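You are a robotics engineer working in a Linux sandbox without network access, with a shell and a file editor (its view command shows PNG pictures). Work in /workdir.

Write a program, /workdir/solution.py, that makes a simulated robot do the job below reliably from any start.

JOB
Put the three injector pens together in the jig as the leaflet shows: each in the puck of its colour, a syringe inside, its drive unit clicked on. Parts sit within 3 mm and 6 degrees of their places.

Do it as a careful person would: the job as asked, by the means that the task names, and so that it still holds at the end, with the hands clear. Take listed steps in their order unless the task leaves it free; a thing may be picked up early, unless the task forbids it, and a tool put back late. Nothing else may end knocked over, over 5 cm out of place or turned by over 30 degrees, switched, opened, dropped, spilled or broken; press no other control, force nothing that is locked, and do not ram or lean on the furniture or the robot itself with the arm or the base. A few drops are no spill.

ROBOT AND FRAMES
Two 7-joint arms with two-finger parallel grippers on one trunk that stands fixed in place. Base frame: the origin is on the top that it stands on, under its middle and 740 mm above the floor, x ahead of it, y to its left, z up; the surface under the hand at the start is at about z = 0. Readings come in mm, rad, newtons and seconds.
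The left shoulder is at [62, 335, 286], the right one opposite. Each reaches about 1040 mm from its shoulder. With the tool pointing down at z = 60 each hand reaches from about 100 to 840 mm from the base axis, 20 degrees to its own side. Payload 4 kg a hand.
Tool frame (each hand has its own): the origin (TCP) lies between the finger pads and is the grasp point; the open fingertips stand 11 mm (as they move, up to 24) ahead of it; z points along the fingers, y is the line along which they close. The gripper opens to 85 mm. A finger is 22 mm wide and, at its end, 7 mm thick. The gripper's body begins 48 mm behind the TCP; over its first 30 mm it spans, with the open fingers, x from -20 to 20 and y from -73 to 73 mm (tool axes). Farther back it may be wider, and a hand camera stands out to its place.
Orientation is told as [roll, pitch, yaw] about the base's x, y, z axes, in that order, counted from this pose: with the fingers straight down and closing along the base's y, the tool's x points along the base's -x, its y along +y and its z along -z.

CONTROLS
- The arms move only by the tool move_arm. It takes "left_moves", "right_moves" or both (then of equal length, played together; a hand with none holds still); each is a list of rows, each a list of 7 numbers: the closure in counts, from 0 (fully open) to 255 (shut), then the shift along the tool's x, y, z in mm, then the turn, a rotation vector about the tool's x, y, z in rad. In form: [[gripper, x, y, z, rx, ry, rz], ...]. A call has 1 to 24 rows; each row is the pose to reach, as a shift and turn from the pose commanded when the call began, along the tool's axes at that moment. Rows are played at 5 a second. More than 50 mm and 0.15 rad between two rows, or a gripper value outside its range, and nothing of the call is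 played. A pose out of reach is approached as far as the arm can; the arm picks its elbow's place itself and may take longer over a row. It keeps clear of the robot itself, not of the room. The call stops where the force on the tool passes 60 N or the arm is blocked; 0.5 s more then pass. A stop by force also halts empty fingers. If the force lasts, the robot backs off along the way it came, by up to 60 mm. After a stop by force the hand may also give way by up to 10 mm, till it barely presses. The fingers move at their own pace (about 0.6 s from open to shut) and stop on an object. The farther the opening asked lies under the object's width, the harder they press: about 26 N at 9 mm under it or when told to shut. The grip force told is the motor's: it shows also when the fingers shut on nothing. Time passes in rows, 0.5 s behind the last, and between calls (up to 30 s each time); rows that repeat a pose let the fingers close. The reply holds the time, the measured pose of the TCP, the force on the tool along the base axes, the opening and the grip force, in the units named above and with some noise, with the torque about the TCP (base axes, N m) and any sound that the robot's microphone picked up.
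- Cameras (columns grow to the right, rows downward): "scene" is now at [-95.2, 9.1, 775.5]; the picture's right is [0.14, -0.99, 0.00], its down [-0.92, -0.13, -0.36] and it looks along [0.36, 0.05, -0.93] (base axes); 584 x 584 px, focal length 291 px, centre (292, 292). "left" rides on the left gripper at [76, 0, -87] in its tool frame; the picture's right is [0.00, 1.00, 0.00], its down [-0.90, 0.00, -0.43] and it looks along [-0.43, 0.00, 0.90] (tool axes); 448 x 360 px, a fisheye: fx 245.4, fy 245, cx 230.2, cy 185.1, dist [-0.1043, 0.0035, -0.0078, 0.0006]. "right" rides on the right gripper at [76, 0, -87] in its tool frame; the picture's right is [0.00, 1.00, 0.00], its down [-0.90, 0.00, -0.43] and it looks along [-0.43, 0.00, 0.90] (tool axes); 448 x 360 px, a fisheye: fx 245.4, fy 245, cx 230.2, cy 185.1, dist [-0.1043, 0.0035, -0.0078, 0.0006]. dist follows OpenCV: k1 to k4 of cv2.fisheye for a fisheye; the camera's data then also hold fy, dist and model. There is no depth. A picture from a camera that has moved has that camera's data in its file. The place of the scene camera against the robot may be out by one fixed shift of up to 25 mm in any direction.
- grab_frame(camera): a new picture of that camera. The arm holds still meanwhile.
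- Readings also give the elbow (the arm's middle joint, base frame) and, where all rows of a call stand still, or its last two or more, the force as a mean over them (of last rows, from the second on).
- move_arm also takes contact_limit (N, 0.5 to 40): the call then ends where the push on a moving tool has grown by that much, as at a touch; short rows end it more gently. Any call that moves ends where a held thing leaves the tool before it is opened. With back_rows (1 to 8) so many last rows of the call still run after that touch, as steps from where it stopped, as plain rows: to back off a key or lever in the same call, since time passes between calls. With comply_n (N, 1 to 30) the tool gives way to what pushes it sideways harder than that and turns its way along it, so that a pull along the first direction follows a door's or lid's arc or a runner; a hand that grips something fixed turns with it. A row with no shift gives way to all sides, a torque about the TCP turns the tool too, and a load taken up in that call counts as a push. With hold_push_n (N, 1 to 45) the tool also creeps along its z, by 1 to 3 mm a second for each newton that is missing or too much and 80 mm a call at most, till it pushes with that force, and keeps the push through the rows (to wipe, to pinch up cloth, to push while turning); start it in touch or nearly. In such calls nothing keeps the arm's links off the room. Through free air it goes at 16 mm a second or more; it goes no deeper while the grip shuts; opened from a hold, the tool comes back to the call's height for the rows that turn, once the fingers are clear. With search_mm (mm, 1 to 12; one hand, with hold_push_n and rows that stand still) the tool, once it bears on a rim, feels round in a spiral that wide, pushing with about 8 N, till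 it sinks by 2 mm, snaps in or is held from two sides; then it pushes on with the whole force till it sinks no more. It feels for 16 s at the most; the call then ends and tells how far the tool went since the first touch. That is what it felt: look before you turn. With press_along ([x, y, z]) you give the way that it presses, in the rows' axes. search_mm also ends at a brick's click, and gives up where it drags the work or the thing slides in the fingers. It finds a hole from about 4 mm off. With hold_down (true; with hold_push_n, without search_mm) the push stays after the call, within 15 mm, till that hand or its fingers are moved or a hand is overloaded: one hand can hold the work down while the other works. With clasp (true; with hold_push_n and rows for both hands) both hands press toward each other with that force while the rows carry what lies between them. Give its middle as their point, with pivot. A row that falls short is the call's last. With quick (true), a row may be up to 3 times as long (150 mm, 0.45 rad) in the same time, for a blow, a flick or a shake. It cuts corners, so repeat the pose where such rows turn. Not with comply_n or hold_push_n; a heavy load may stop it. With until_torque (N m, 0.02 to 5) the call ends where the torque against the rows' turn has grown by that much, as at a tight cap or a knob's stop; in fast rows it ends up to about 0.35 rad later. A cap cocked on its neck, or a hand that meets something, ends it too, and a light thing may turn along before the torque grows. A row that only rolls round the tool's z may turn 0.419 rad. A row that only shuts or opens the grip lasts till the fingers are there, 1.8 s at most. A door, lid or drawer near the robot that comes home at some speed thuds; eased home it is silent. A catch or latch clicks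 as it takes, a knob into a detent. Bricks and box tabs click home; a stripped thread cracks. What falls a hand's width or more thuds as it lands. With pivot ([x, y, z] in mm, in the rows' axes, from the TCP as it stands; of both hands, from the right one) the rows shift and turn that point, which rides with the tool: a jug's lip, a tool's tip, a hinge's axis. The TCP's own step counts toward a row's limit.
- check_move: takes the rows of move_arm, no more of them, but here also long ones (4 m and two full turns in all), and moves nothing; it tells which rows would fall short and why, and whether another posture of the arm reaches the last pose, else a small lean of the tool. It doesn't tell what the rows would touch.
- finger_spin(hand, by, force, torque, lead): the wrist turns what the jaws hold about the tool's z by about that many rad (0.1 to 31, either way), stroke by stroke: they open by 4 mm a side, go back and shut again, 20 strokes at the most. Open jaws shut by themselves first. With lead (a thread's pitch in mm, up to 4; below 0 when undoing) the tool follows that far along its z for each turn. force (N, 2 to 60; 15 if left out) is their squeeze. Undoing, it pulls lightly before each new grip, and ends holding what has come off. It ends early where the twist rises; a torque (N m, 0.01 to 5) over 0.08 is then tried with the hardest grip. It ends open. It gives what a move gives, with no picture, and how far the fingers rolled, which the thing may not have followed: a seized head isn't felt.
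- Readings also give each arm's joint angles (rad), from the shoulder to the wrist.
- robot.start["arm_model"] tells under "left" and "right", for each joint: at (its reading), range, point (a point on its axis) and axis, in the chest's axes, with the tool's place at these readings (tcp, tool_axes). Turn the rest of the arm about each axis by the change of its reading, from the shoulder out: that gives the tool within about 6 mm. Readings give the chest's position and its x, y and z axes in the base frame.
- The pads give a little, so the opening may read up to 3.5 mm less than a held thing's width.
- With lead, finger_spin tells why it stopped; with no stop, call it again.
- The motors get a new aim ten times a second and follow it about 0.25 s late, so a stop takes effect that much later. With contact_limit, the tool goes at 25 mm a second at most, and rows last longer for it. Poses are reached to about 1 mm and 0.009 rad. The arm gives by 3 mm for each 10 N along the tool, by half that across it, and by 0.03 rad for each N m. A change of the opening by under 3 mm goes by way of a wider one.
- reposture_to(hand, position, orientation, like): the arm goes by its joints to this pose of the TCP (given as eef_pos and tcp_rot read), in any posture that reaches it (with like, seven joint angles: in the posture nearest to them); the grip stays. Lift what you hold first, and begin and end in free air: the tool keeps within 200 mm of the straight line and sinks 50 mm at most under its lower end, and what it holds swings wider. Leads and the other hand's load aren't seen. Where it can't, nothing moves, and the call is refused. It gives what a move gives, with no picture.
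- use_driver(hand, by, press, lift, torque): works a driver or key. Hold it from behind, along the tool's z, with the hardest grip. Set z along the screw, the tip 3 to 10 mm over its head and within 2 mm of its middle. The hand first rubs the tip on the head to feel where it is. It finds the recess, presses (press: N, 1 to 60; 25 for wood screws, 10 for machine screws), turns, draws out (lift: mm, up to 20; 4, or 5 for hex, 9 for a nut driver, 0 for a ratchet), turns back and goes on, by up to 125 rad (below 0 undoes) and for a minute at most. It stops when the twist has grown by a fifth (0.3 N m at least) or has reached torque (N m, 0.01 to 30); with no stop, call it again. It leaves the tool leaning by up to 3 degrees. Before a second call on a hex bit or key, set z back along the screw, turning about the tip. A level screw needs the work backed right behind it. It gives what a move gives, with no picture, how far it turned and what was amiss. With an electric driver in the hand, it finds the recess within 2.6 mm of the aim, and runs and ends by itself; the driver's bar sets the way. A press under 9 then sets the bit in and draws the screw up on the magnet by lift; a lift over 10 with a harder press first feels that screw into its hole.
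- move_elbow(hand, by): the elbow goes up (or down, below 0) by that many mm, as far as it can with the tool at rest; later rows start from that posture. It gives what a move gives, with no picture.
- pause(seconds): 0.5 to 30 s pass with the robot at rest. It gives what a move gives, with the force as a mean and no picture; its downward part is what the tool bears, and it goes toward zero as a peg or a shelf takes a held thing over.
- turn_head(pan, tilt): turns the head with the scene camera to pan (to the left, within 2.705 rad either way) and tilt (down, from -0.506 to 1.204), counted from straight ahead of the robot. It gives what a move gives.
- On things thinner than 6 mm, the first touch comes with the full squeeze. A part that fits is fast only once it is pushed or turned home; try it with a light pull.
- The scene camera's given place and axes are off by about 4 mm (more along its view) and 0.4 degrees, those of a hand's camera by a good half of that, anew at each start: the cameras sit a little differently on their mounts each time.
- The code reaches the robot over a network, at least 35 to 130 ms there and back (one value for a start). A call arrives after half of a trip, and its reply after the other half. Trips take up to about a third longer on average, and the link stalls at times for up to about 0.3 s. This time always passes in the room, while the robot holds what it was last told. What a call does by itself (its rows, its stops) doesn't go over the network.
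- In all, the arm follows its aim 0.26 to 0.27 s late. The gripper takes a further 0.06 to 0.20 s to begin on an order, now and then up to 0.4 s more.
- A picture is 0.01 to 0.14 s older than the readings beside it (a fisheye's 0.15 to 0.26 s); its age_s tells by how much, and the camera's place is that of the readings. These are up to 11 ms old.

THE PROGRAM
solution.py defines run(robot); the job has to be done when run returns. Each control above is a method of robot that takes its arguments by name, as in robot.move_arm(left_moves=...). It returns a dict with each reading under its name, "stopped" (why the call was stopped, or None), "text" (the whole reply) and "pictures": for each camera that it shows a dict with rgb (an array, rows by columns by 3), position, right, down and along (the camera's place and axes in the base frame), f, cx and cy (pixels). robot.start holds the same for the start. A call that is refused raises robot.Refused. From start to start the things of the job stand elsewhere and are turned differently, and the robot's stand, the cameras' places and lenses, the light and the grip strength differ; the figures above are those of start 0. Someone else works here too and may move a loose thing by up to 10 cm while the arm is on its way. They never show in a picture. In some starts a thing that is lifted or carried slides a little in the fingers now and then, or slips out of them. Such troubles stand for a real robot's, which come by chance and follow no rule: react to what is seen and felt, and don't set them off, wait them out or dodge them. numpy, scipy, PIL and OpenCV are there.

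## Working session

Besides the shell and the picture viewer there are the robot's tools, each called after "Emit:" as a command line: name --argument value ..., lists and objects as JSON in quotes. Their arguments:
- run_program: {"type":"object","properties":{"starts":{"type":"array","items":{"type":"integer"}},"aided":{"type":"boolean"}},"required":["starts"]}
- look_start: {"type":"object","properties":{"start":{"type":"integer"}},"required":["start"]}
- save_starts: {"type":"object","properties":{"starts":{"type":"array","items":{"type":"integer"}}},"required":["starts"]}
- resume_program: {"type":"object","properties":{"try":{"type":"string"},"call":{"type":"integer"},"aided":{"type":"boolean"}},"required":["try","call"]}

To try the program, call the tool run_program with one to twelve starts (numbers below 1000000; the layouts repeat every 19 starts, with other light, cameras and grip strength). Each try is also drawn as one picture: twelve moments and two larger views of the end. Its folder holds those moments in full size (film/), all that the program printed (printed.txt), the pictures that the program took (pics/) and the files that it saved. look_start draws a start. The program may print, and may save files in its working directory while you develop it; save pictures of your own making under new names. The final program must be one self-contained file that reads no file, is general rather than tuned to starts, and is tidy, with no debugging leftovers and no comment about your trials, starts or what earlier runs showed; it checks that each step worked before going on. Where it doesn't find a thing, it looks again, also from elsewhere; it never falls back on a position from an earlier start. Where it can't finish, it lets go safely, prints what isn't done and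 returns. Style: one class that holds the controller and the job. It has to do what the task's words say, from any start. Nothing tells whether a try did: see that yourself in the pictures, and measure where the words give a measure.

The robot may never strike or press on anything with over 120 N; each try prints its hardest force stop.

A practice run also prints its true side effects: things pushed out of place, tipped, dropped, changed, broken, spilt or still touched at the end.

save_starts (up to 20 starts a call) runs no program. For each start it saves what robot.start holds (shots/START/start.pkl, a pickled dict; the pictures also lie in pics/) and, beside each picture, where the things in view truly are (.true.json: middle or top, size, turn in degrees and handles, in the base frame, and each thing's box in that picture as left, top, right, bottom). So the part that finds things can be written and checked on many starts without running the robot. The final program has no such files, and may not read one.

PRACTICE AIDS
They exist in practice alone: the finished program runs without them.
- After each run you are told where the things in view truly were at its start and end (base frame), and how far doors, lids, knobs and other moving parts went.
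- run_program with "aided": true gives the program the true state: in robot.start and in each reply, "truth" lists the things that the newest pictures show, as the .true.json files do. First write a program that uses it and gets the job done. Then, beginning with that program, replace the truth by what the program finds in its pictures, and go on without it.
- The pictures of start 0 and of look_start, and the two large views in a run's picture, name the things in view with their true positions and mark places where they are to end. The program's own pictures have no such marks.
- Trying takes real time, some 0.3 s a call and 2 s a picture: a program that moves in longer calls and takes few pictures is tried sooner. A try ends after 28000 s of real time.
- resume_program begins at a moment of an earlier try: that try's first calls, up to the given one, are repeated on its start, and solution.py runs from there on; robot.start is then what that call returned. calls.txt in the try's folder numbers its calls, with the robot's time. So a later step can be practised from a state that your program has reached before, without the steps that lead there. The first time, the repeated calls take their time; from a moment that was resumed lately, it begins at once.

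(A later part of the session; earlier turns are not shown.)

```bash
cd /workdir; cat src/p0* src/p1* src/p2* src/p3*
```

```text
"""Assemble three injector pens in their jig with a two-armed robot.

The hand cameras survey the table, and outline models of the parts are fitted to their pictures.
The leaflet's order is followed: all shells, all syringes, all drive units. Each part is measured
again before it is gripped and before it is put in, goes in under a force limit, and is checked
afterwards. After any mishap the table is surveyed anew and the step is repeated.

Lengths are in mm and angles in rad, in the base frame unless said otherwise. Every part is a
body of revolution; its pose is its foot (the end that is down in the finished pen) and its axis.
"""
from itertools import product
from types import SimpleNamespace as Record

import cv2
import numpy as np
from scipy.interpolate import interp1d
from scipy.optimize import least_squares
from scipy.spatial.transform import Rotation, Slerp

X, Y, UP = np.eye(3)
DOWN = np.diag([-1.0, 1.0, -1.0])  # the tool's axes with the fingers straight down
YAWS = np.radians(np.arange(0, 360, 10))
EASY, BLOCKED = 10.0, 100.0  # costs: the most of an easy move, and the least of one that cannot be made

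# The robot.
SIDE = {"left": 1, "right": -1}
SHOULDER = {hand: np.array([60.0, 330.0 * side, 286.0]) for hand, side in SIDE.items()}
UPPER_ARM, FOREARM, WRIST = 420.8, 314.3, 309.5
LENS, GAZE = np.array([76.0, 0.0, -87.0]), np.array([-0.26, 0.0, 0.97])  # tool frame; past the fingers
# Poses (x, y, z, yaw) of the left hand, mirrored for the right: where it waits, and surveys from.
PARK = (380, 590, 295, -1.6)
SURVEY = (PARK, (450, 250, 295, 3.1), (340, 340, 295, 1.8), (330, 30, 295, 1.6), (280, -170, 295, 1.4),
          (280, -170, 295, -2.1))

# The things of the job.
STEPS = ("shell", "syringe", "drive")
COLOURS = ("orange", "teal", "purple")
SORTS = (*((kind, colour) for kind in ("shell", "drive") for colour in COLOURS), ("syringe", None))
LENGTH = {"shell": 90.0, "syringe": 80.0, "drive": 74.0, "puck": 24.0, "cup": 16.0, "tube": 36.0, "peg": 12.0}
RADIUS = {"shell": 10.5, "syringe": 5.5, "drive": 10.5, "puck": 22.5, "cup": 15.2, "tube": 9.7, "peg": 8.0}
BAND = {"drive": (54.0, 74.0), "shell": (0.0, 38.0), "syringe": (79.0, 80.0)}  # the telling stretch
SLOPE = {"shell": 0.0, "syringe": 0.035, "drive": 0.0}  # of a lying part, toward its top
FLANGE, NECK, BORE = 7.3, 8.3, 8.7  # radii: a syringe's flange, a shell's neck, a drive unit's bore
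PLATE, BOARD = 10.0, 12.0  # tops of the jig's plate and of the two boards
HIDDEN = {None: 0.0, "puck": 24.0, "cup": 16.0, "tube": 38.0}  # how much of a part its holder hides
SEAT = {"shell": 10.0, "syringe": 22.0, "drive": 88.0}  # heights of the feet in a finished pen
RIM = {"shell": 34.0, "syringe": 100.0, "drive": 100.0}  # heights of the rims that the feet pass
SEEN, SURE = 0.2, 0.28  # scores: the least of a thing that is there, and one that leaves no doubt
# The boards: half length and width, and the rows of holders on them.
BOARDS = (((105, 70), {"cup": -35, "tube": 35}), ((105, 40), {"peg": 0}))
HOLDER_PITCH = 70.0
MAT = 580.0  # how far the plain mat reaches to either side of the jig
LEAFLET = Record(half_width=210.0, height=268.0, lean=0.47)

# Looks against the bare table (log brightness, log red/green, log blue/green) and their spreads.
LOOK = {"orange": ((-0.2, 0.68, -0.8), (0.7, 0.22, 0.35)),
        "teal": ((-0.4, -0.65, -0.09), (0.7, 0.26, 0.12)),
        "purple": ((-0.4, 0.44, 0.48), (0.7, 0.16, 0.19)),
        "white": ((0.1, 0.13, -0.135), (0.35, 0.04, 0.04)),
        "cream": ((0.05, 0.15, -0.17), (0.4, 0.04, 0.04)),
        "frosted": ((0.0, 0.11, -0.125), (0.28, 0.04, 0.04)),
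        "flange": ((0.15, 0.065, -0.115), (0.15, 0.035, 0.035)),
        "glass": ((-0.12, 0.07, -0.13), (0.22, 0.05, 0.05)),
        "streak": ((-0.2, 0.07, -0.11), (0.28, 0.06, 0.06)),
        "rubber": ((-0.4, 0.11, -0.125), (0.22, 0.04, 0.045))}
# Outlines. A line is a stretch of both sides, or the near or far half of a rim that faces the top or
# the foot. It has a height, a radius and a material, and its shading: how much a step in brightness
# toward the material speaks for it, and how much a bright ridge does.
LINES = {
    "shell": [("sides", (0, 38), 10.5, "colour", -0.1, 0.1), ("sides", (38, 78), 10.5, "frosted", 0.05, 0.05),
              ("sides", (78, 90), 8.2, "frosted", 0.0, 0.0), ("near foot", 0, 10.5, "colour", 0.1, -0.1),
              ("far foot", 0, 10.5, "colour", 0.0, 0.0), ("near top", 38, 10.5, "colour", -0.25, 0.05),
              ("near top", 78, 9.5, "frosted", -0.1, 0.15), ("near top", 90, 7.2, "frosted", -0.05, 0.2),
              ("far top", 90, 7.2, "frosted", -0.1, 0.3)],
    "syringe": [("sides", (1, 24), 3.9, "rubber", -0.05, -0.2), ("sides", (24, 62), 5.4, "glass", -0.1, -0.3),
                ("sides", (62, 73), 5.0, "rubber", -0.15, 0.05), ("near foot", 0.3, 2.5, "rubber", -0.05, -0.15),
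                ("far foot", 0.3, 2.5, "rubber", -0.05, -0.15), ("near top", 24, 4.0, "rubber", -0.3, 0.05),
                ("far top", 24, 3.8, "rubber", -0.3, 0.05), ("near foot", 62.3, 4.2, "rubber", -0.2, 0.2),
                ("near top", 73, 4.6, "rubber", 0.15, 0.1), ("near foot", 79, 7.3, "flange", 0.4, -0.05),
                ("far top", 80, 7.3, "flange", 0.25, 0.05)],
    "drive": [("sides", (0, 54), 10.5, "white", 0.1, 0.2), ("sides", (54, 74), 10.5, "colour", -0.1, 0.25),
              ("near foot", 0, 10.5, "white", 0.05, -0.15), ("far foot", 0, 10.5, "white", 0.0, -0.05),
              ("near foot", 54, 10.5, "colour", -0.2, -0.05), ("near top", 73, 10.2, "colour", 0.15, -0.05),
              ("far top", 73, 10.2, "colour", -0.15, 0.15)],
    "puck": [("sides", (0, 24), 22.5, "colour", 0.0, -0.05), ("near foot", 0, 22.5, "colour", -0.1, 0.05),
             ("near top", 24, 22.5, "colour", -0.1, 0.0), ("far top", 24, 22.5, "colour", 0.0, 0.0),
             ("near top", 24, 11.7, "colour", 0.0, 0.0)],
    "cup": [("sides", (0, 16), 15.2, "cream", 0.0, -0.05), ("near foot", 0, 15.2, "cream", 0.0, -0.1),
            ("near top", 16, 11.5, "cream", -0.2, 0.1), ("far top", 16, 15.2, "cream", 0.0, 0.0)],
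    "tube": [("sides", (0, 36), 9.7, "cream", 0.0, -0.05), ("near foot", 0, 9.7, "cream", 0.0, -0.2),
             ("near top", 36, 5.9, "cream", -0.05, 0.05), ("far top", 36, 9.7, "cream", 0.0, 0.0)]}


def norm(v):
    return np.sqrt(np.einsum("...i,...i", v, v))


def unit(v):
    return v / np.maximum(norm(v), 1e-9)[..., None]


def turn(vector):
    return Rotation.from_rotvec(vector).as_matrix()


def rotvec(matrix):
    return Rotation.from_matrix(matrix).as_rotvec()


def swing(a, b):
    """The shortest turn that takes direction a to direction b."""
    normal = np.cross(a, b)
    return unit(normal) * np.arctan2(norm(normal), a @ b)


def level(angle):
    """The level direction of that bearing."""
    return np.stack([np.cos(angle), np.sin(angle), np.zeros_like(angle)], -1)


def paced(places, turns):
    """Poses along a way, one for each row of a move that begins and ends gently."""
    turns = Rotation.from_matrix(turns)
    steps = np.maximum(norm(np.diff(places, axis=0)) / 38, (turns[1:] * turns[:-1].inv()).magnitude() / 0.115)
    rows = np.r_[0, np.cumsum(steps + 1e-6)]
    if rows[-1] < 0.05:
        return []
    count = np.arange(np.ceil(rows[-1]) + 2)
    way = np.cumsum(np.minimum(np.minimum(count, count[::-1]) + 1, 3))
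    known, wanted = rows / rows[-1], way / way[-1]
    return list(zip(interp1d(known, places, axis=0)(wanted), Slerp(known, turns)(wanted).as_matrix()))


def frame(yaw, pitch=0.0):
    """The base's axes, pitched about y and then yawed."""
    return Rotation.from_euler("ZY", np.stack(np.broadcast_arrays(yaw, pitch), -1)).as_matrix()


def tool(yaw, pitch=0.0):
    """The tool's axes: fingers down, pitched about the closing line, then yawed."""
    return frame(yaw, pitch) @ DOWN


def bearing(v):
    return np.arctan2(v[..., 1], v[..., 0])


def changed(record, **changes):
    return Record(**{**vars(record), **changes})


def upright(kind, colour, foot):
    return Record(kind=kind, colour=colour, foot=foot, axis=UP, holder=None)


def seated(kind, puck):
    """A part of this kind as it is to end in that puck."""
    return Record(kind=kind, colour=None if kind == "syringe" else puck.colour, foot=np.array([*puck.foot[:2], SEAT[kind]]),
                  axis=UP, holder="puck" if kind == "shell" else None)


def middle(part):
    return part.foot + part.axis * LENGTH[part.kind] / 2


def overlap(part, other):
    """Whether the middle of one part would reach into the other."""
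    offset = middle(part) - other.foot
    nearest = np.clip(offset @ other.axis, 0, LENGTH[other.kind]) * other.axis
    return norm(offset - nearest) < RADIUS[part.kind] + RADIUS[other.kind] - 4


def reversed_part(part):
    """The part turned end for end."""
    return changed(part, foot=part.foot + part.axis * LENGTH[part.kind], axis=-part.axis)


def carried(part, place, axes):
    """A part that is given in the tool frame, with the tool at this pose."""
    return changed(part, foot=place + axes @ part.foot, axis=axes @ part.axis)


def in_tool(part, place, axes):
    """The reverse of `carried`."""
    return changed(part, foot=(part.foot - place) @ axes, axis=part.axis @ axes)


def fingertip(gap):
    """How far the fingertips stand ahead of the TCP at this opening."""
    return 11 + 0.92 * (np.sqrt(57.15 ** 2 - (gap / 2 - 4.6) ** 2) - 42.8)


def hand_spheres(gap):
    """The hand, its camera and the wrist as spheres (x, y, z, radius) in the tool frame."""
    h, tip = gap / 2, fingertip(gap)
    half = [(x, h + 3.5, tip - z, 4) for x in (-7, 0, 7) for z in (4, 12, 20, 28, 36)]
    half += [(x, y, tip, 0) for x in (-11, 11) for y in (h, h + 7)]
    half += [(x, h + 9, tip - z, 6) for x in (-4, 4) for z in (22, 34)]
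    for t in np.linspace(0, 1, 4):
        half += [(x, h + 8 + t * (4.7 - h), tip - 45 + t * (-32 - tip), 7) for x in (-13, 13)]
        half += [(x, h + 25 + t * (37 - h), tip - 49 + t * (-31 - tip), 7) for x in (-7, 7)]
    half += [(0, h + 16, tip - 46, 9), (0, 18, -68, 20), (0, 48, -80, 14), (62, 22, -165, 26)]
    body = [(0, 0, -68, 20), (0, 0, -110, 40), (76, 0, -97, 24), (48, 0, -118, 18)]
    body += [(0, 0, z, 48) for z in (-160, -210, -260, -310)]
    return np.vstack([half, np.array(half) * (1, -1, 1, 1), body])


def joints(hand, place, axes):
    """The arm's joint angles for tool poses, with the elbow up, and the room that is left.

    A room of 1 or more is comfortable; below 0 the pose is out of bounds.
    """
    reach = place - WRIST * axes[..., 2] - SHOULDER[hand]
    span, azimuth, side = norm(reach), bearing(reach), SIDE[hand]
    c = np.clip(span, 120, 734)
    elbow = np.arccos((c * c - UPPER_ARM ** 2 - FOREARM ** 2) / (2 * UPPER_ARM * FOREARM))
    lift = np.arccos(reach[..., 2] / span) - np.arccos((UPPER_ARM ** 2 + c * c - FOREARM ** 2) / (2 * UPPER_ARM * c))
    m = np.swapaxes(frame(azimuth, lift + elbow), -1, -2) @ axes * (-1, -1, 1)
    twist, bend = side * np.arctan2(m[..., 1, 2], m[..., 0, 2]), np.arccos(np.clip(m[..., 2, 2], -1, 1))
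    roll = side * np.arctan2(m[..., 2, 1], -m[..., 2, 0])
    from_other_arm = norm((reach + SHOULDER[hand] * (0, 2, 0))[..., :2])
    room = np.min([(span - 255) / 80, (722 - span) / 60, (lift + 0.1) / 0.35, (1.85 - abs(side * azimuth - 0.15)) / 0.4,
                   (1.7 - abs(twist)) / 0.5, (bend - 0.3) / 0.3, (1.95 - bend) / 0.3, (2.65 - abs(roll)) / 0.6,
                   (from_other_arm - 135) / 60], axis=0)
    return np.stack([-side * azimuth, lift, 0 * span, elbow, twist, bend, roll], -1), room


def outline(lines):
    """Points on a part's outline, in axes whose x points at the camera and whose z is the part's.

    Each has a tangent (with the material on its left), the end that must face the camera for
    the point to show (0 if it always shows), and the material and shading of its line.
    """
    rows = []
    for shape, height, radius, material, *shading in lines:
        if shape == "sides":
            for z in np.linspace(height[0] + 2, height[1] - 2, int(np.ptp(height) / 5) + 1):
                rows += [((0, side * radius, z), (0, 0, side), 0, material, shading) for side in (1, -1)]
        else:
            half, end, count = (1 if "near" in shape else -1), (1 if "top" in shape else -1), 2 * np.ceil(radius / 2.2)
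            for x, y, _ in half * level(np.pi * ((np.arange(count) + 0.5) / count - 0.5)):
                tangent = half * end * np.array([y, -x, 0])
                rows.append(((radius * x, radius * y, height), tangent, end * (half < 0), material, shading))
    points, tangents, ends, materials, shading = zip(*rows)
    return Record(points=np.float32(points), tangents=np.float32(tangents), ends=np.array(ends),
                  materials=materials, shading=np.float32(shading))


OUTLINE = {kind: outline(lines) for kind, lines in LINES.items()}


def project(view, points):
    """Pixels of these points in a hand camera's fisheye picture."""
    q = (np.float32(points) - np.float32(view.place)) @ np.float32(view.axes)
    spread = norm(q[..., :2]) + 1e-6
    angle = np.minimum(np.arctan2(spread, q[..., 2]), 1.35)
    bent = angle * np.polyval(view.lens, angle * angle)
    return q[..., :2] * (bent / spread)[..., None] * view.focal + view.centre


def sample(image, pixels):
    return cv2.remap(image, np.float32(pixels), None, cv2.INTER_LINEAR)


def tones(rgb):
    """Log brightness and the two log colour ratios of table-relative colours."""
    r, g, b = (np.log(rgb[..., channel] + 0.07) for channel in range(3))
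    return np.stack([(r + g + b) / 3 - 0.07, r - g, b - g], -1)


def likeness(tone, look):
    """How well tones fit a look, from 0 to 1."""
    return np.exp(-0.5 * norm((tone - look[..., 0, :]) / look[..., 1, :]) ** 2)


CELL = 2.5
TABLE = np.stack(np.meshgrid(np.arange(20, 780, CELL), np.arange(-590, 590, CELL), [0.0]), -1)[:, :, 0]
SLIDING = np.array([[1.0, 0, 0, 1, 0, 0], [0, 1, 0, 0, 1, 0]])  # the freedom of a thing that stands


class PenAssembler:
    """The controller and the job. One hand works at a time; the other waits at the side.

    A step that goes wrong raises RuntimeError.
    """

    def __init__(self, robot):
        self.robot, self.state = robot, robot.start
        self.random = np.random.default_rng(0)
        self.hand, self.gap = "left", 85.0
        self.aimed = self.pose()  # the pose that the working hand was last told
        self.mount = {}  # per hand: how its camera truly sits
        self.views = []  # what was seen in and since the last survey
        self.first_views = []  # the first survey's views, without the parts
        self.wall = 560.0  # how far ahead the arms may go; cautious until the wall is found
        self.leaflet, self.slabs, self.holders = None, [], []
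        self.pucks = {}
        self.loose = []  # parts that are still to be fitted
        self.fitted = {}  # (kind, colour of the pen): part
        self.clicked = set()  # the colours of the pens whose drive unit has clicked on
< truncated lines 301-429 >
...lf.rise(380 - self.aimed[0][2])
        self.line((SHOULDER[self.hand] + 350 * level(bearing(self.aimed[0] - SHOULDER[self.hand]))) * (1, 1, 0) + 380 * UP, step=30)
        place, axes = self.station(400, 560, 380, 3.7 - 1.5 * np.sign(self.reading("joint angles")[6]))
        self.take_reply(self.robot.reposture_to(
            hand=self.hand, position=place.tolist(), like=joints(self.hand, place, axes)[0].tolist(),
            orientation=Rotation.from_matrix(axes @ DOWN).as_euler("xyz").tolist()))

    def park(self):
        self.gap = 0.0
        if abs(self.reading("joint angles")[2]) > 1.4:
            self.unfold()
        self.travel(*self.station(*PARK))

    def use(self, hand):
        """Make this hand the working one."""
        if hand != self.hand:
            self.park()
            self.hand = hand
            self.aimed = self.pose()

    # ------------------------------------------------------------------ planning

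    def spheres(self):
        """The hand, with what it holds, as spheres in the tool frame."""
        if not self.held:
            return hand_spheres(self.gap)
        part, radius = self.held, RADIUS[self.held.kind]
        along = np.linspace(radius, LENGTH[part.kind] - radius, 7)
        return np.vstack([hand_spheres(2 * radius), np.c_[part.foot + np.outer(along, part.axis), [radius] * 7]])

    def clearance(self, places, axes, spheres, skip=None):
        """The least distance of the spheres from the things around, for each pose of the tool.

        The small spheres of the fingers may come close to a surface from above, where a touch is
        felt and does no harm, so that height counts many times over for them.
        """
        points = np.float32(places[:, None] + spheres[:, :3] @ np.swapaxes(axes, -1, -2))
        radii, z = spheres[:, 3], points[..., 2]
        gaps = [(-1000.0, z)]  # for each thing: how far beside it, and how far above it
        unseen = [seated("drive", puck) for puck in self.pucks.values() if self.unsure]
        rods = [(part.foot, part.axis * LENGTH[part.kind], RADIUS[part.kind])
                for part in (*self.pucks.values(), *self.holders, *self.loose, *self.fitted.values(), *unseen)
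                if part is not skip]
        rods += [(place * (1, 1, 0), 700 * UP, 60) for place in (0 * UP, *SHOULDER.values())]
        for foot, rod, radius in rods:
            offset, flat = points[..., :2] - np.float32(foot[:2]), np.float32(rod[:2])
            share = np.clip(offset @ flat / (flat @ flat), 0, 1) if norm(flat) > 10 else np.float32(rod[2] > 0)
            top = foot[2] + share * rod[2] + radius * norm(flat) / norm(rod)
            gaps.append((norm(offset - share[..., None] * flat) - radius, z - top))
        for centre, yaw, half, top in self.slabs:
            gaps.append(((abs((points - centre) @ frame(yaw))[..., :2] - half).max(-1), z - top))
        if self.leaflet:
            gaps.append((self.before_leaflet(points), z - LEAFLET.height))
        distances = [np.hypot(np.maximum(beside, 0), np.maximum(above, 0)) + np.minimum(np.maximum(beside, above), 0)
                     + 13 * (radii <= 4) * np.maximum(above - radii, 0) for beside, above in gaps]
        return (np.min(distances, axis=0) - radii).min(-1)

    def before_leaflet(self, points):
        """How far the points are in front of the leaning leaflet, or beside it."""
        x, y, z = np.moveaxis((points - self.leaflet.foot) @ frame(self.leaflet.yaw, LEAFLET.lean), -1, 0)
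        return np.maximum(-x, abs(y) - LEAFLET.half_width)

    def overreach(self, places, axes, spheres):
        """How much too close to the wall the spheres come, for each pose of the tool."""
        return (places[:, :1] + axes[:, 0] @ spheres[:, :3].T + spheres[:, 3]).max(1) - self.wall

    def strain(self, places, axes, gap, skip=None):
        """For each hand, the cost of these poses: little room in the arm or around it, or a failure close by."""
        spheres = hand_spheres(gap)
        clear = np.minimum(self.clearance(places, axes, spheres, skip), -self.overreach(places, axes, spheres))
        failures = sum(norm(places - WRIST * axes[..., 2] - wrist) < 40 for wrist in self.shunned)
        costs = {}
        for hand in SIDE:
            lifted = places + UP * np.maximum(215 - places[:, 2:], 0)
            room = np.minimum(joints(hand, places, axes)[1], joints(hand, lifted, axes)[1])
            costs[hand] = (3 * np.maximum(1 - room, 0) ** 2 + 8 * np.maximum(1 - clear / 18, 0) ** 2 + 6 * failures
                           + BLOCKED * ((room < 0) | (clear < 1.5 + min(2 * self.unease[hand], 4) * self.random.random()))
                           + self.unease[hand] * self.random.random(len(places)))
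        return costs

    @staticmethod
    def grip(part, pitch, along, contact, **more):
        """The part in the tool frame: pitched about the closing line, that point of it at `contact`."""
        axis = np.array([np.sin(pitch), 0, -np.cos(pitch)])
        return changed(part, foot=contact - along * axis, axis=axis, holder=None, contact=contact, pitch=pitch, **more)

    def corner_grip(self, part, pitch, along, bite, gap, cost):
        """A grip in which the fingertips' corner reaches past the part's axis by that share of its radius."""
        radius = RADIUS[part.kind]
        inward, tip = np.sign(pitch) * np.array([np.cos(pitch), 0, np.sin(pitch)]), fingertip(min(2 * radius, gap))
        corner, farthest = np.array([11 * np.sin(2 * pitch), 0, tip]), 11 * abs(inward[0]) + tip * inward[2]
        contact = corner + inward * (farthest - bite * radius - corner @ inward)
        return self.grip(part, pitch, along, contact, width=2 * radius, gap=gap, cost=cost + abs(along - 50) / 10)

    def grips(self, part):
        """Ways to hold the part: deep between the pads or, where the table is in the way, by their corner."""
        width = 2 * RADIUS[part.kind]
        if part.axis[2] > 0.95:
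            along, depth, width = (79.3, 7, 2 * FLANGE) if part.kind == "syringe" else (60, 5, width)
            return [self.grip(part, pitch, along, depth * UP, width=width, gap=width + spare, cost=5 * abs(pitch) + 2 * pitch + cost)
                    for pitch in np.radians(np.arange(-45, 46, 15)) for spare, cost in ((20, 0), (9, 2))]
        pitches = np.radians(np.outer((1, -1), (42, 52, 70, 90, 110, 130, 15, 30))).T.ravel()
        deep = [self.grip(part, pitch, 60, 7 * UP, width=width, gap=width + 14, cost=0) for pitch in pitches]
        return deep + [self.corner_grip(part, pitch, along, bite, width + spare, 1 + 8 * (0.88 - bite) + cost)
                       for pitch in pitches[:-4] for along in (50, 62, 36) for bite in (0.88, 0.6)
                       for spare, cost in ((14, 0), (7, 2))]

    def takes(self, part, grip, skip=None):
        """The tool's poses that grip the part in this way, and their costs for each hand."""
        axes = frame(bearing(part.axis), np.arccos(np.clip(part.axis[2], -1, 1))) @ tool(YAWS, grip.pitch)
        axes = axes[(axes[:, 2, 2] < -0.5) & (abs(axes[:, 2, 1]) < 0.55)]
        if not len(axes):
            return None
        places = part.foot - axes @ grip.foot
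        costs = self.strain(places, axes, grip.gap, skip or part)
        return places, axes, {hand: cost + 5 * abs(axes[:, 2, 1]) for hand, cost in costs.items()}

    @staticmethod
    def release_height(grip, goal):
        """The lowest that the foot can go at an upright goal with the fingers above its rim."""
        corners = np.array([[x, 0, fingertip(grip.width)] for x in (-11, 11)])
        return max(goal.place[2], goal.rim + 2 - ((corners - grip.foot) @ grip.axis).min())

    def puts(self, grip, goals, skip=None):
        """The tool's poses that bring the gripped part to one of the goals, and their costs."""
        places, axes, extra = [], [], []
        for goal in goals:
            cost = goal.cost
            if goal.upright:
                turns = tool(YAWS) @ turn(swing(grip.axis, -UP))
                height = self.release_height(grip, goal)
                places.append([*goal.place[:2], height] - turns @ grip.foot)
            else:
                turns = tool(YAWS, np.clip(grip.pitch - np.copysign(np.pi / 2, grip.pitch), -0.9, 0.9))
                rise = abs(turns[0, 2] @ grip.axis)
                height = rise * LENGTH[grip.kind] / 2 + np.sqrt(1 - rise ** 2) * (RADIUS[grip.kind] + 1)
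                places.append(goal.place + UP * height - turns @ middle(grip))
                cost = cost + np.interp(bearing(turns @ grip.axis), YAWS, goal.retake, period=2 * np.pi)
            axes.append(turns)
            unfit = (turns[:, 2, 2] > -0.5) | (height > goal.place[2] + 48)
            extra.append(cost + BLOCKED * unfit + 6 * np.maximum(turns[:, 2, 2] + 0.75, 0))
        places, axes = np.concatenate(places), np.concatenate(axes)
        costs = self.strain(places, axes, grip.gap, skip)
        return places, axes, {hand: cost + np.concatenate(extra) for hand, cost in costs.items()}

    def retake(self, part, place):
        """For each bearing in which the part could lie there, the cost of gripping it so as to set it upright."""
        costs = []
        for pitch in (0.8, -0.9)[:1 if part.kind == "syringe" else 2]:
            grip = self.corner_grip(part, pitch, 56, 0.6, 2 * RADIUS[part.kind] + 14, 0)
            axes = tool(YAWS + np.pi * (pitch > 0), pitch - np.copysign(np.pi / 2, pitch))
            costs += self.strain(place + UP * (RADIUS[part.kind] + 1) - axes @ middle(grip), axes, grip.gap, part).values()
        return np.minimum(np.min(costs, axis=0), 2 * EASY)

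    def plan(self, part, grips, goals=(), limit=BLOCKED):
        """The easiest of these grips that can take the part to one of the goals, or None if all cost too much."""
        best = Record(cost=limit)
        for grip in sorted(grips, key=lambda grip: grip.cost):
            takes = self.takes(part, grip) if grip.cost < best.cost else None
            if not takes or grip.cost + min(cost.min() for cost in takes[2].values()) > best.cost:
                continue
            put_costs = self.puts(grip, goals, part)[2] if goals else dict.fromkeys(SIDE, 0)
            for hand, costs in takes[2].items():
                roll = joints(hand, *takes[:2])[0][:, 6]
                costs = costs + grip.cost + np.min(put_costs[hand]) + 0.1 * abs(roll) + self.unease[hand] + (hand != self.hand)
                index = costs.argmin()
                if costs[index] < best.cost:
                    best = Record(cost=costs[index], hand=hand, grip=grip, place=takes[0][index], axes=takes[1][index])
        return best if best.cost < limit else None

    def plan_rake(self, part):
        """How to set the fingertips astride a fallen part and draw it to where it can be gripped, or None."""
        radius, length = RADIUS[part.kind], LENGTH[part.kind]
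        plan = self.plan(part, [self.corner_grip(part, pitch, length / 2 + along, -0.8, 1.2 * radius, abs(np.cos(pitch)))
                                for pitch in np.radians((90, -90, 65, -65, 115, -115)) for along in (0, 12, -12, 24, -24)])
        if not plan:
            return None
        body = np.c_[plan.grip.foot + np.outer(np.linspace(radius, length - radius, 7), plan.grip.axis), [radius - 1.2] * 7]
        spheres = np.vstack([hand_spheres(plan.grip.gap), body])
        grips = [self.corner_grip(part, pitch, 50, 0.6, 2 * radius + 14, 0) for pitch in np.radians((90, -45, 70, -70))]

        def passable(shift):
            places = plan.place + np.outer(np.linspace(0, 1, 13), shift) + UP
            clear = self.clearance(places, np.array([plan.axes] * 13), spheres, part)
            return clear.min() > min(clear[0] - 0.5, 5)

        def trouble(shift):
            takes = filter(None, (self.takes(changed(part, foot=part.foot + shift), grip, part) for grip in grips))
            return sum(min(12, *map(np.min, take[2].values())) for take in takes) + norm(shift) / 60 + 2 * self.random.random()

        shifts = list(filter(passable, (way * distance for way in level(YAWS[::3]) for distance in (30, 55, 90))))
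        if not shifts:
            return None
        plan.shift = min(shifts, key=trouble)
        plan.gain = trouble(0 * UP) - trouble(plan.shift)
        return plan

    def plan_put(self, goals):
        """The easiest pose of the working hand that has the held part at one of the goals, and that goal."""
        places, axes, costs = self.puts(self.held, goals)
        roll = joints(self.hand, places, axes)[0][:, 6]
        index = (costs[self.hand] + 0.2 * abs(roll - self.reading("joint angles")[6])).argmin()
        if costs[self.hand][index] >= BLOCKED:
            raise RuntimeError(f"no way to put the {self.held.kind} down")
        return places[index], axes[index], goals[index // len(YAWS)]

    def free_spots(self, part, upright, count):
        """Goals on the open table, away from the pucks. A part is not laid down again where it lies."""
        places = TABLE[76:400:6, 56:180:6].reshape(-1, 3)
        axes = np.broadcast_to(np.eye(3), (len(places), 3, 3))
        flat = np.c_[40 * level(YAWS[::3]) + 6 * UP, [5.0] * 12]
        bare = self.clearance(places, axes, flat, part) > 0
        space = self.clearance(places, axes, np.array([[0, 0, 100, 50.0]]), part)
        from_jig = np.min([norm((places - puck.foot)[:, :2]) for puck in self.pucks.values()], axis=0)
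        costs = 20 * ~bare + np.maximum(45 - space, 0) / 8 + np.maximum(120 - from_jig, 0) / 10
        costs += (norm(places - (300, 0, 0)) + norm(places - part.foot)) / 300 + sum(self.unease.values()) * self.random.random(len(places))
        costs += 20 * (not upright) * (norm(places - middle(part)) < 70)
        costs -= costs.min()
        goals = []
        for _ in range(count):
            place, cost = places[costs.argmin()], costs.min()
            goals.append(Record(place=place, upright=upright, rim=0, cost=cost, retake=None if upright else self.retake(part, place)))
            costs[norm(places - place) < 90] = np.inf
        return goals

    def viewpoints(self, hand, target, distances):
        """Poses from which that hand's camera sees the target, spread round it, each with its cost."""
        azimuth, found = bearing(target - SHOULDER[hand]), []
        offsets, extras, pitches = (grid.ravel() for grid in np.meshgrid(np.linspace(-0.6, 0.6, 7), (0, 40, 80), (0, 0.3, -0.3)))
        for distance, about in zip(distances, np.linspace(5.1, 1.2, len(distances))):
            axes = tool(azimuth + SIDE[hand] * (about + offsets), pitches)
            places = target - axes @ LENS - (axes @ GAZE) * (distance + extras[:, None])
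            costs = self.strain(places, axes, 0.0)[hand] + abs(offsets) + extras / 30 + 8 * abs(pitches)
            if costs.min() < BLOCKED:
                found.append(Record(pose=(places[costs.argmin()], axes[costs.argmin()]), cost=costs.min()))
        return found
```

```bash
cd /workdir; cat src/p1* src/p2*
```

```text
def project(view, points):
    """Pixels of these points in a hand camera's fisheye picture."""
    q = (np.float32(points) - np.float32(view.place)) @ np.float32(view.axes)
    spread = norm(q[..., :2]) + 1e-6
    angle = np.minimum(np.arctan2(spread, q[..., 2]), 1.35)
    bent = angle * np.polyval(view.lens, angle * angle)
    return q[..., :2] * (bent / spread)[..., None] * view.focal + view.centre


def sample(image, pixels):
    return cv2.remap(image, np.float32(pixels), None, cv2.INTER_LINEAR)


def tones(rgb):
    """Log brightness and the two log colour ratios of table-relative colours."""
    r, g, b = (np.log(rgb[..., channel] + 0.07) for channel in range(3))
    return np.stack([(r + g + b) / 3 - 0.07, r - g, b - g], -1)


def likeness(tone, look):
    """How well tones fit a look, from 0 to 1."""
    return np.exp(-0.5 * norm((tone - look[..., 0, :]) / look[..., 1, :]) ** 2)


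CELL = 2.5
TABLE = np.stack(np.meshgrid(np.arange(20, 780, CELL), np.arange(-590, 590, CELL), [0.0]), -1)[:, :, 0]
SLIDING = np.array([[1.0, 0, 0, 1, 0, 0], [0, 1, 0, 0, 1, 0]])  # the freedom of a thing that stands


class PenAssembler:
    """The controller and the job. One hand works at a time; the other waits at the side.

    A step that goes wrong raises RuntimeError.
    """

    def __init__(self, robot):
        self.robot, self.state = robot, robot.start
        self.random = np.random.default_rng(0)
        self.hand, self.gap = "left", 85.0
        self.aimed = self.pose()  # the pose that the working hand was last told
        self.mount = {}  # per hand: how its camera truly sits
        self.views = []  # what was seen in and since the last survey
        self.first_views = []  # the first survey's views, without the parts
        self.wall = 560.0  # how far ahead the arms may go; cautious until the wall is found
        self.leaflet, self.slabs, self.holders = None, [], []
        self.pucks = {}
        self.loose = []  # parts that are still to be fitted
        self.fitted = {}  # (kind, colour of the pen): part
        self.clicked = set()  # the colours of the pens whose drive unit has clicked on
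        self.pen = None  # the colour of the pen in work
        self.held = None  # the part in the hand, in the tool frame
        self.unsure = False  # whether a mishap has left the state of the table unknown
        self.unease = dict.fromkeys(SIDE, 0.0)  # grows as a hand fails, and makes plans vary
        self.shunned = []  # places of the wrist that could not be reached

    # ------------------------------------------------------------------ moving

    def reading(self, name):
        return np.array(self.state[f"{self.hand}_{name}"], float)

    def pose(self):
        return self.reading("eef_pos"), Rotation.from_euler("xyz", self.reading("tcp_rot")).as_matrix() @ DOWN

    def take_reply(self, reply):
        """Keep the readings of a call that moved the arm, and count on from where it now is."""
        self.state = reply
        self.aimed = self.pose()
        snapped = any(line.startswith("heard") and "snap" in line for line in reply["text"].splitlines())
        if snapped and self.held and self.held.kind == "drive":
            self.clicked.add(self.held.colour)

    def play(self, poses, rest=0, **feel):
        """Move the hand through the poses, one a row. Tells whether a touch ended the move."""
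        poses = list(poses) + [poses[-1]] * rest
        counts = np.interp(self.gap, [0, 35.5, 52.6, 85], [255, 150, 100, 0])
        for first in range(0, len(poses), 20):
            (origin, basis), batch = self.aimed, poses[first:first + 20]
            rows = np.array([[counts, *(place - origin) @ basis, *rotvec(basis.T @ axes)] for place, axes in batch])
            self.take_reply(self.robot.move_arm(**{f"{self.hand}_moves": rows.tolist()}, **feel))
            stopped = self.state["stopped"]
            if stopped and "left the tool" in stopped:
                raise RuntimeError(stopped)
            if feel and (stopped or "hold_push_n" in feel):
                return True
            (place, axes), (goal, goal_axes) = self.pose(), batch[-1]
            slip, twist = place - goal, rotvec(axes @ goal_axes.T)
            if stopped or norm(slip) > 12 or norm(twist) > 0.1:
                self.shunned.append(poses[-1][0] - WRIST * poses[-1][1][:, 2])
                raise RuntimeError(stopped or "the arm fell short of its aim")
            if norm(slip) < 3 and norm(twist) < 0.03:
                self.aimed = goal + 0.3 * slip, turn(0.3 * twist) @ goal_axes
        return False

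    def line(self, place, axes=None, step=25.0, rest=0, **feel):
        """Move straight to a pose. Tells whether a touch ended the move."""
        origin, basis = self.aimed
        twist = np.zeros(3) if axes is None else rotvec(axes @ basis.T)
        count = int(np.ceil(max(norm(place - origin) / step, norm(twist) / 0.09, 1)))
        shares = np.arange(1, count + 1) / count
        return self.play([(origin + (place - origin) * t, turn(twist * t) @ basis) for t in shares], rest, **feel)

    def rise(self, height, **options):
        return self.line(self.aimed[0] + UP * height, **options)

    def settle(self, place, axes):
        """Move to a pose nearby, and once or twice more if the hand is not right there."""
        for _ in range(3):
            self.line(place, axes, step=12, rest=1)
            if norm((self.pose()[0] - place) * (1, 1, 0.5)) < 0.7:
                break

    def press(self, force, **feel):
        """Push straight down with that force."""
        self.play([self.aimed], rest=8, hold_push_n=force, press_along=(-self.aimed[1][2]).tolist(), **feel)

    def set_fingers(self, gap):
        self.gap = gap
        self.play([self.aimed], rest=2)

    def polar(self, place, axes, roll):
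        """A pose as the wrist's bearing and distance from the shoulder, the tool's yaw and its lean.

        Of the yaws that differ by full turns, the one that goes with this wrist roll is given.
        """
        reach = place - WRIST * axes[:, 2] - SHOULDER[self.hand]
        lean = swing(-UP, axes[:, 2])
        about = bearing(reach) + np.pi - SIDE[self.hand] * roll
        yaw = about + (bearing(turn(-lean) @ -axes[:, 0]) - about + np.pi) % (2 * np.pi) - np.pi
        return np.array([bearing(reach), norm(reach[:2]), yaw, *lean[:2]])

    def arc(self, place, axes, spheres, lift, pull, righting):
        """A way round the shoulder, above the things on the table, from over the hand to over a pose.

        It is that much higher than need be, and in its middle that much nearer to the robot and more erect.
        """
        origin, basis = self.aimed
        start = self.polar(origin, basis, self.reading("joint angles")[6])
        azimuth, radius, yaw, *lean = np.linspace(start, self.polar(place, axes, joints(self.hand, place, axes)[0][6]), 25).T
        hump = np.minimum(3 - abs(np.linspace(-3, 3, 25)), 2)[:, None] / 2
        turns = turn(np.c_[(*lean, 0 * yaw)] * (1 - righting * hump)) @ tool(yaw)
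        places = SHOULDER[self.hand] + radius[:, None] * level(azimuth) + WRIST * turns[..., 2] - pull * hump * X
        height = 118 + lift - (turns[:, 2] @ spheres[:, :3].T - spheres[:, 3]).min()
        places[:, 2] = np.linspace(max(origin[2], height), max(place[2], height), 25)
        return places, turns

    def best_arc(self, place, axes):
        """The arc to a pose that leaves the most room in the arm and around the hand for the least detour."""
        spheres, best = self.spheres(), Record(cost=np.inf)
        for lift, pull, righting in product((0, 25, 55, 100, 160), (0, 60, 130, 220, -60), (0, 0.8)):
            cost = lift / 100 + abs(pull) / 100 + righting + self.unease[self.hand] * self.random.random()
            if cost < best.cost:
                places, turns = self.arc(place, axes, spheres, lift, pull, righting)
                clear = np.minimum(self.clearance(places, turns, spheres), 10 - self.overreach(places, turns, spheres))
                margins = np.array([clear / 14, joints(self.hand, places, turns)[1] / 0.4])
                cost += 5 * (np.maximum(1 - margins, 0) ** 2).sum()
                if cost < best.cost:
                    best = Record(cost=cost, places=places, turns=turns, margins=margins)
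        if (best.margins.min(1) < np.minimum(best.margins[:, 0], 0) - 0.3).any():
            self.shunned.append(place - WRIST * axes[:, 2])
            raise RuntimeError("no free way for the arm")
        return best.places, best.turns

    def travel(self, place, axes):
        """Go to a pose: straight up, along an arc, and straight down."""
        (origin, basis), (places, turns) = self.aimed, self.best_arc(place, axes)
        path = paced([origin, places[0]], [basis, basis]) + paced(places, turns) + paced([places[-1], place], [axes, axes])
        self.play(path or [(place, axes)], rest=1)
        if 0.6 < abs(self.reading("joint angles")[2]) < 1.4:
            self.take_reply(self.robot.move_elbow(hand=self.hand, by=200))
            self.line(place, axes, rest=1)

    def station(self, x, y, z, yaw):
        side = SIDE[self.hand]
        return np.array([x, y * side, z], float), tool(yaw * side)

    def unfold(self):
        """Lift the hand high, draw it in, and take it to its own side with the elbow up."""
        self.rise(380 - self.aimed[0][2])
        self.line((SHOULDER[self.hand] + 350 * level(bearing(self.aimed[0] - SHOULDER[self.hand]))) * (1, 1, 0) + 380 * UP, step=30)
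        place, axes = self.station(400, 560, 380, 3.7 - 1.5 * np.sign(self.reading("joint angles")[6]))
        self.take_reply(self.robot.reposture_to(
            hand=self.hand, position=place.tolist(), like=joints(self.hand, place, axes)[0].tolist(),
            orientation=Rotation.from_matrix(axes @ DOWN).as_euler("xyz").tolist()))

    def park(self):
        self.gap = 0.0
        if abs(self.reading("joint angles")[2]) > 1.4:
            self.unfold()
        self.travel(*self.station(*PARK))

    def use(self, hand):
        """Make this hand the working one."""
        if hand != self.hand:
            self.park()
            self.hand = hand
            self.aimed = self.pose()
```

```bash
cd /workdir; cat src/p4*
```

```text
    # ------------------------------------------------------------------ seeing

    def look(self):
        """A view from the working hand: colours relative to the table, and where the hand hides it."""
        picture = self.robot.grab_frame(camera=self.hand)["pictures"][self.hand]
        axes = np.array([picture[name] for name in ("right", "down", "along")], float).T
        view = Record(told=(np.array(picture["position"], float), turn(rotvec(axes))), hand=self.pose(),
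                      focal=np.float32([picture["f"], picture["fy"]]),
                      centre=np.float32([picture["cx"], picture["cy"]]),
                      lens=np.float32([*picture["dist"][::-1], 1]))
        self.aim(view, self.mount.get(self.hand, np.zeros(6)))
        rgb = cv2.GaussianBlur(np.float32(picture["rgb"]), (0, 0), 0.6)
        rows, columns = rgb.shape[:2]
        free = cv2.circle(np.zeros((rows, columns), np.float32), (columns // 2, rows // 2), 216, 1, -1)
        place, axes = view.hand
        spheres = hand_spheres(self.reading("finger_gap"))
        spheres = spheres[spheres[:, 2] > -90]
        centres = place + spheres[:, :3] @ axes.T
        sizes = 1.3 * spheres[:, 3] * view.focal[0] / norm(centres - view.place) + 3
        discs = np.int32(project(view, centres)[:, None] + sizes[:, None, None] * level(YAWS[::3])[:, :2])
        links = [discs[(spheres[:, 2] < -15) & (side * spheres[:, 1] > 0)].reshape(-1, 2) for side in (1, -1)]
        for shape in (*discs, *links):
            cv2.fillConvexPoly(free, cv2.convexHull(shape), 0)
        ground = sample(np.dstack([cv2.blur(rgb, (5, 5)), free]), project(view, TABLE[::3, ::3])).reshape(-1, 4)
        ground = ground[(ground[:, 3] > 0.99) & (TABLE[::3, ::3, 0].ravel() < self.wall), :3]
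        if len(ground) < 50:
            ground = rgb[free > 0]
        by_blueness = ground[np.argsort((ground[:, 2] + 8) / (ground[:, 0] + 8))]
        table = np.median(by_blueness[len(ground) // 2:], axis=0)
        view.image = np.dstack([rgb / np.maximum(table, 10), free])
        return view

    def look_from(self, poses):
        views = []
        for pose in poses:
            self.travel(*pose)
            views.append(self.look())
        return views

    def look_round(self, target):
        """Close views of a place from all sides, with the hand that reaches it best."""
        stops = {hand: self.viewpoints(hand, target, (225, 225, 225)) for hand in SIDE}
        self.use(min(SIDE, key=lambda hand: sum(stop.cost - 20 for stop in stops[hand]) + 2 * (hand != self.hand)))
        self.gap = 0.0
        return self.look_from(stop.pose for stop in stops[self.hand]) or [self.look()]

    def look_at_jig(self):
        self.gap = 0.0
        centre = np.mean([puck.foot for puck in self.pucks.values()], axis=0) + UP * LENGTH["puck"]
        return self.look_from(stop.pose for stop in self.viewpoints(self.hand, centre, (250, 215, 290, 215)))

    @staticmethod
    def aim(view, mount):
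        """Correct a view's camera pose by a shift and a turn along its own axes."""
        place, axes = view.told
        view.place, view.axes = place + axes @ mount[:3], axes @ turn(mount[3:])

    @staticmethod
    def without(view, parts, margin=1.5):
        """The view with what these parts cover left out."""
        free = view.image[..., 3].copy()
        for part in parts:
            ring = (RADIUS[part.kind] + margin) * level(YAWS[::3]) @ turn(swing(UP, part.axis)).T
            ends = np.vstack([part.foot + part.axis * along + ring for along in (0, LENGTH[part.kind])])
            cv2.fillConvexPoly(free, cv2.convexHull(np.int32(project(view, ends).round())), 0)
        return changed(view, image=np.dstack([view.image[..., :3], free]))

    @staticmethod
    def nearest(views, point, count=6):
        """The nearest of the views that show this point; all of them if none does."""
        showing = [view for view in views if sample(view.image, project(view, point[None, None]))[0, 0, 3] > 0.99]
        return sorted(showing or views, key=lambda view: norm(view.place - point))[:count]

    @staticmethod
    def score(part, feet, axes, views, reach=0.8):
        """How well the views show the part at each of these poses.

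        The pictures are probed either side of the outline, at `reach` mm and a little farther.
        A sharp edge counts, as do the line's shading and the right material on its inner side.
        """
        model = OUTLINE[part.kind]
        looks = np.float32([LOOK[part.colour if name == "colour" else name] for name in model.materials])
        heights = model.points[:, 2]
        total, weight = np.zeros(len(feet)), np.full(len(feet), 4.0)
        for view in views:
            toward = view.place - feet
            above = (toward * axes).sum(-1, keepdims=True)
            facing = unit(toward - above * axes)
            basis = np.float32(np.stack([facing, np.cross(axes, facing), axes], 1))
            points = np.float32(feet)[:, None] + model.points @ basis
            pixels = project(view, points)
            along = project(view, points + model.tangents @ basis) - pixels
            scale = np.float32(view.focal[0] / norm(toward - axes * LENGTH[part.kind] / 2))[:, None]
            across = unit(along[..., ::-1] * np.float32([-1, 1]))
            near, far = np.maximum(reach * scale, 1), np.maximum(max(reach, 2.2) * scale, 2)
            probes = np.array([sample(view.image, pixels + across * way[..., None]) for way in (-far, -near, near, far)])
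            deep, inner, outer, beyond = tones(probes)
            shown = (probes[..., 3].min(0) > 0.99) & (model.ends * (above - heights) >= 0) & (heights >= HIDDEN[part.holder])
            shown = shown * np.minimum(norm(along) / scale, 1)
            step, wide = norm((probes[1] - probes[2])[..., :3]), norm((probes[0] - probes[3])[..., :3])
            cues = step / (step + 0.4) - 0.6 * wide / (wide + 0.8)
            cues += model.shading[:, 0] * np.tanh(5 * (inner - outer)[..., 0])
            cues += model.shading[:, 1] * np.tanh(4 * (inner + outer - deep - beyond)[..., 0])
            cues += (0.1 + 0.2 * reach) * (likeness(deep, looks) - 0.5 * likeness(beyond, looks))
            total += (shown * cues).sum(1)
            weight += shown.sum(1)
        return total / weight

    def refine(self, part, views, freedom, stiffness=0.0, rounds=10):
        """A copy of the part at the best pose nearby, found by a shrinking random search.

        Each row of `freedom` is one way in which it may differ: a shift of the foot and of the top.
        A holder is fitted along with the part, but does not count toward its score.
        """
        views = self.nearest(views, middle(part))
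        ends = np.concatenate([part.foot, part.foot + part.axis * LENGTH[part.kind]])
        bodies = [part, changed(part, kind=part.holder, holder=None)] if part.holder else [part]

        def poses(steps):
            foot, top = np.split(ends + steps @ freedom, 2, axis=-1)
            axis = unit(top - foot)
            return (foot + top - axis * LENGTH[part.kind]) / 2, axis

        mean, cover = np.zeros(len(freedom)), np.eye(len(freedom))
        for reach in np.geomspace(min(np.abs(freedom).max(), 0.4 * RADIUS[part.kind], 4.0), 0.7, rounds):
            steps = self.random.multivariate_normal(mean, cover, 30 * len(freedom))
            scores = sum(self.score(body, *poses(steps), views, reach) for body in bodies) - stiffness * (steps ** 2).sum(1)
            best = steps[np.argsort(-scores)[:len(steps) // 6]]
            cover = 0.25 * cover + 0.75 * (best - mean).T @ (best - mean) / len(best)
            mean = best.mean(0)
        foot, axis = poses(mean[None])
        return changed(part, foot=foot[0], axis=axis[0], score=self.score(part, foot, axis, views)[0])

    def has_its_colour(self, part, views):
        """Whether the views show the part's coloured stretch, or a standing syringe's flange."""
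        if not part.colour and part.axis[2] < 1:
            return True
        core = part.foot + np.outer(np.linspace(*BAND[part.kind], 12), part.axis)
        look, shares = np.float32(LOOK[part.colour or "flange"]), []
        for view in self.nearest(views, core[6]):
            facing = unit(np.cross(part.axis, np.cross(view.place - core[6], part.axis)))
            seen = sample(view.image, project(view, np.vstack([core, core + RADIUS[part.kind] * facing])[None]))
            shares.append(np.sort(likeness(tones(seen), look) * seen[..., 3])[0, -3])
        return np.percentile(shares, 75) > 0.25

    def banding(self, syringe, views):
        """How much darker and less green the syringe's cap and stopper look than its glass."""
        along = np.arange(2.0, 79.0)
        rubber = (along < 24) | (abs(along - 66.5) < 5.5)
        core = syringe.foot + np.outer(along, syringe.axis)
        seen = np.mean([tones(sample(view.image, project(view, core[None])))[0] for view in self.nearest(views, core[38])], axis=0)
        return (seen[rubber].mean(0) - seen[~rubber].mean(0)) @ (-1, 3, 3)

    def surface(self, place, margin=0.0):
        """The height of what is under this place: the table, a board or the jig's plate."""
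        return max([0] + [top for centre, yaw, half, top in self.slabs
                          if (abs((place - centre) @ frame(yaw))[:2] - half).max() < margin])

    def stand(self, part, views):
        """The part fitted as standing on, or in, whatever is below it. In a holder it may lean a little."""
        place = middle(part) * (1, 1, 0) + UP * self.surface(middle(part), 4)
        holder = next((holder.kind for holder in (*self.pucks.values(), *self.holders)
                       if holder.kind in HIDDEN and norm(holder.foot - place) < 9), None)
        erect = self.refine(changed(part, foot=place, axis=UP, holder=holder, settled=True), views, 3 * SLIDING)
        if not holder or erect.score > SURE:
            return erect
        leaning = self.refine(changed(erect, settled=False), views, np.vstack([SLIDING, 4 * np.eye(6)[3:5]]))
        return leaning if leaning.score > erect.score + 0.06 and leaning.axis[2] > 0.99 else erect

    def lay(self, part, views):
        """The part fitted as lying flat, if it may be so; else as it is."""
        length, slope = LENGTH[part.kind], SLOPE[part.kind]
        under = {self.surface(part.foot + along * part.axis) for along in np.linspace(0, length, 5)}
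        if len(under) > 1 or abs(part.axis[2]) > 0.25:
            return part
        ahead, aside = level(bearing(part.axis) + np.array([0, np.pi / 2]))
        centre = middle(part) * (1, 1, 0) + UP * (under.pop() + RADIUS[part.kind] + 14 * slope)
        axis, freedom = unit(ahead + slope * UP), np.array([[*aside, 0, 0, 0], [0, 0, 0, *aside], [*ahead, *ahead]])
        flat = self.refine(changed(part, foot=centre - axis * length / 2, axis=axis, settled=True), views, 1.5 * freedom)
        return changed(flat, score=part.score) if flat.score > part.score - 0.035 else part

    def fit_freely(self, part, views, spread, stiffness=0.0):
        """The part fitted in all five ways in which it can differ, and then as standing or lying if it seems to."""
        across = turn(swing(UP, part.axis)).T[:2]
        freedom = np.vstack([np.c_[across, 0 * across], np.c_[0 * across, across], np.tile(part.axis, 2)])
        fitted = self.refine(changed(part, settled=False), views, spread * freedom, stiffness, rounds=12)
        if fitted.axis[2] > 0.99 and fitted.foot[2] < 20:
            return self.stand(fitted, views)
        fitted = self.lay(fitted, views)
        if part.kind == "syringe":
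            fitted.score += 0.25 * np.clip(self.banding(fitted, views) - 0.2, -0.3, 0.2)
        return fitted

    def measure(self, part, views):
        """The part fitted anew to close views, in the ways in which a resting part can differ."""
        if part.holder in ("cup", "tube"):
            return self.stand(part, views)
        if part.axis[2] < 1:
            return self.fit_freely(part, views + self.nearest(self.views, middle(part), 3), 1.5, 0.001)
        return self.refine(changed(part, settled=True), views, 3 * SLIDING)

    def measure_held(self, views):
        """Find how the held part now sits in the fingers, in which it may slide and swivel. Tells if it is seen."""
        if not self.holding():
            raise RuntimeError("the fingers are empty")
        views = [changed(view, place=(view.place - view.hand[0]) @ view.hand[1], axes=view.hand[1].T @ view.axes,
                         image=np.dstack([view.image[..., :3], np.ones_like(view.image[..., 3])])) for view in views]
        part = self.held
        grids = np.meshgrid(np.linspace(-24, 24, 33), np.linspace(-0.6, 0.6, 61), (0, 0.02, -0.02))
        slides, swivels, leans = (grid.ravel() for grid in grids)
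        turns = turn(np.outer(swivels, Y)) @ turn(np.outer(leans, np.cross(Y, part.axis))) * (1, 0, 1)
        axes = unit(turns @ part.axis)
        feet = part.contact + turns @ (part.foot - part.contact) + slides[:, None] * axes
        doubt = (np.minimum(abs(slides) / (150 if part.firm else 400), 0.07) + abs(leans) / 2
                 + np.minimum(abs(swivels) * (0.5 if part.firm else 0.23), 0.1))
        index = (self.score(part, feet, axes, views, 1.3) - doubt).argmax()
        steady = part.firm and norm(feet[index] - part.foot) < 3.5
        part = part if steady else changed(part, foot=feet[index], axis=axes[index], firm=True)
        sideways = np.cross(Y, part.axis)
        ends = part.foot + np.outer((0, LENGTH[part.kind]), part.axis) - part.contact
        freedom = [np.tile(shift, 2) for shift in (1.5 * part.axis, 0.6 * sideways, 0.4 * Y)]
        freedom += [np.cross(0.015 * spin, ends).ravel() for spin in (Y, sideways)]
        part = self.refine(part, views, np.array(freedom), 0.012 if steady else 0.003)
        if part.score > SEEN / 2:
            self.held = part
        return part.score > SEEN / 2

    def neck_is_open(self, shell, views):
        """Whether a shell's neck shows as a bright ring round a hole, which a syringe's flange covers."""
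        top, contrasts = shell.foot + UP * (LENGTH["shell"] + 0.5), []
        for view in sorted(self.nearest(views, top), key=lambda view: -unit(view.place - top)[2])[:3]:
            shell = self.refine(shell, [view], SLIDING, rounds=5)
            rings = shell.foot + UP * (LENGTH["shell"] + 0.5) + np.array([2.0, 3.8, 7.2])[:, None, None] * level(YAWS)
            brightness = tones(sample(view.image, project(view, rings)))[..., 0]
            contrasts.append(np.median(brightness[2]) - brightness[:2].mean())
        return np.median(contrasts) > 0.1
```

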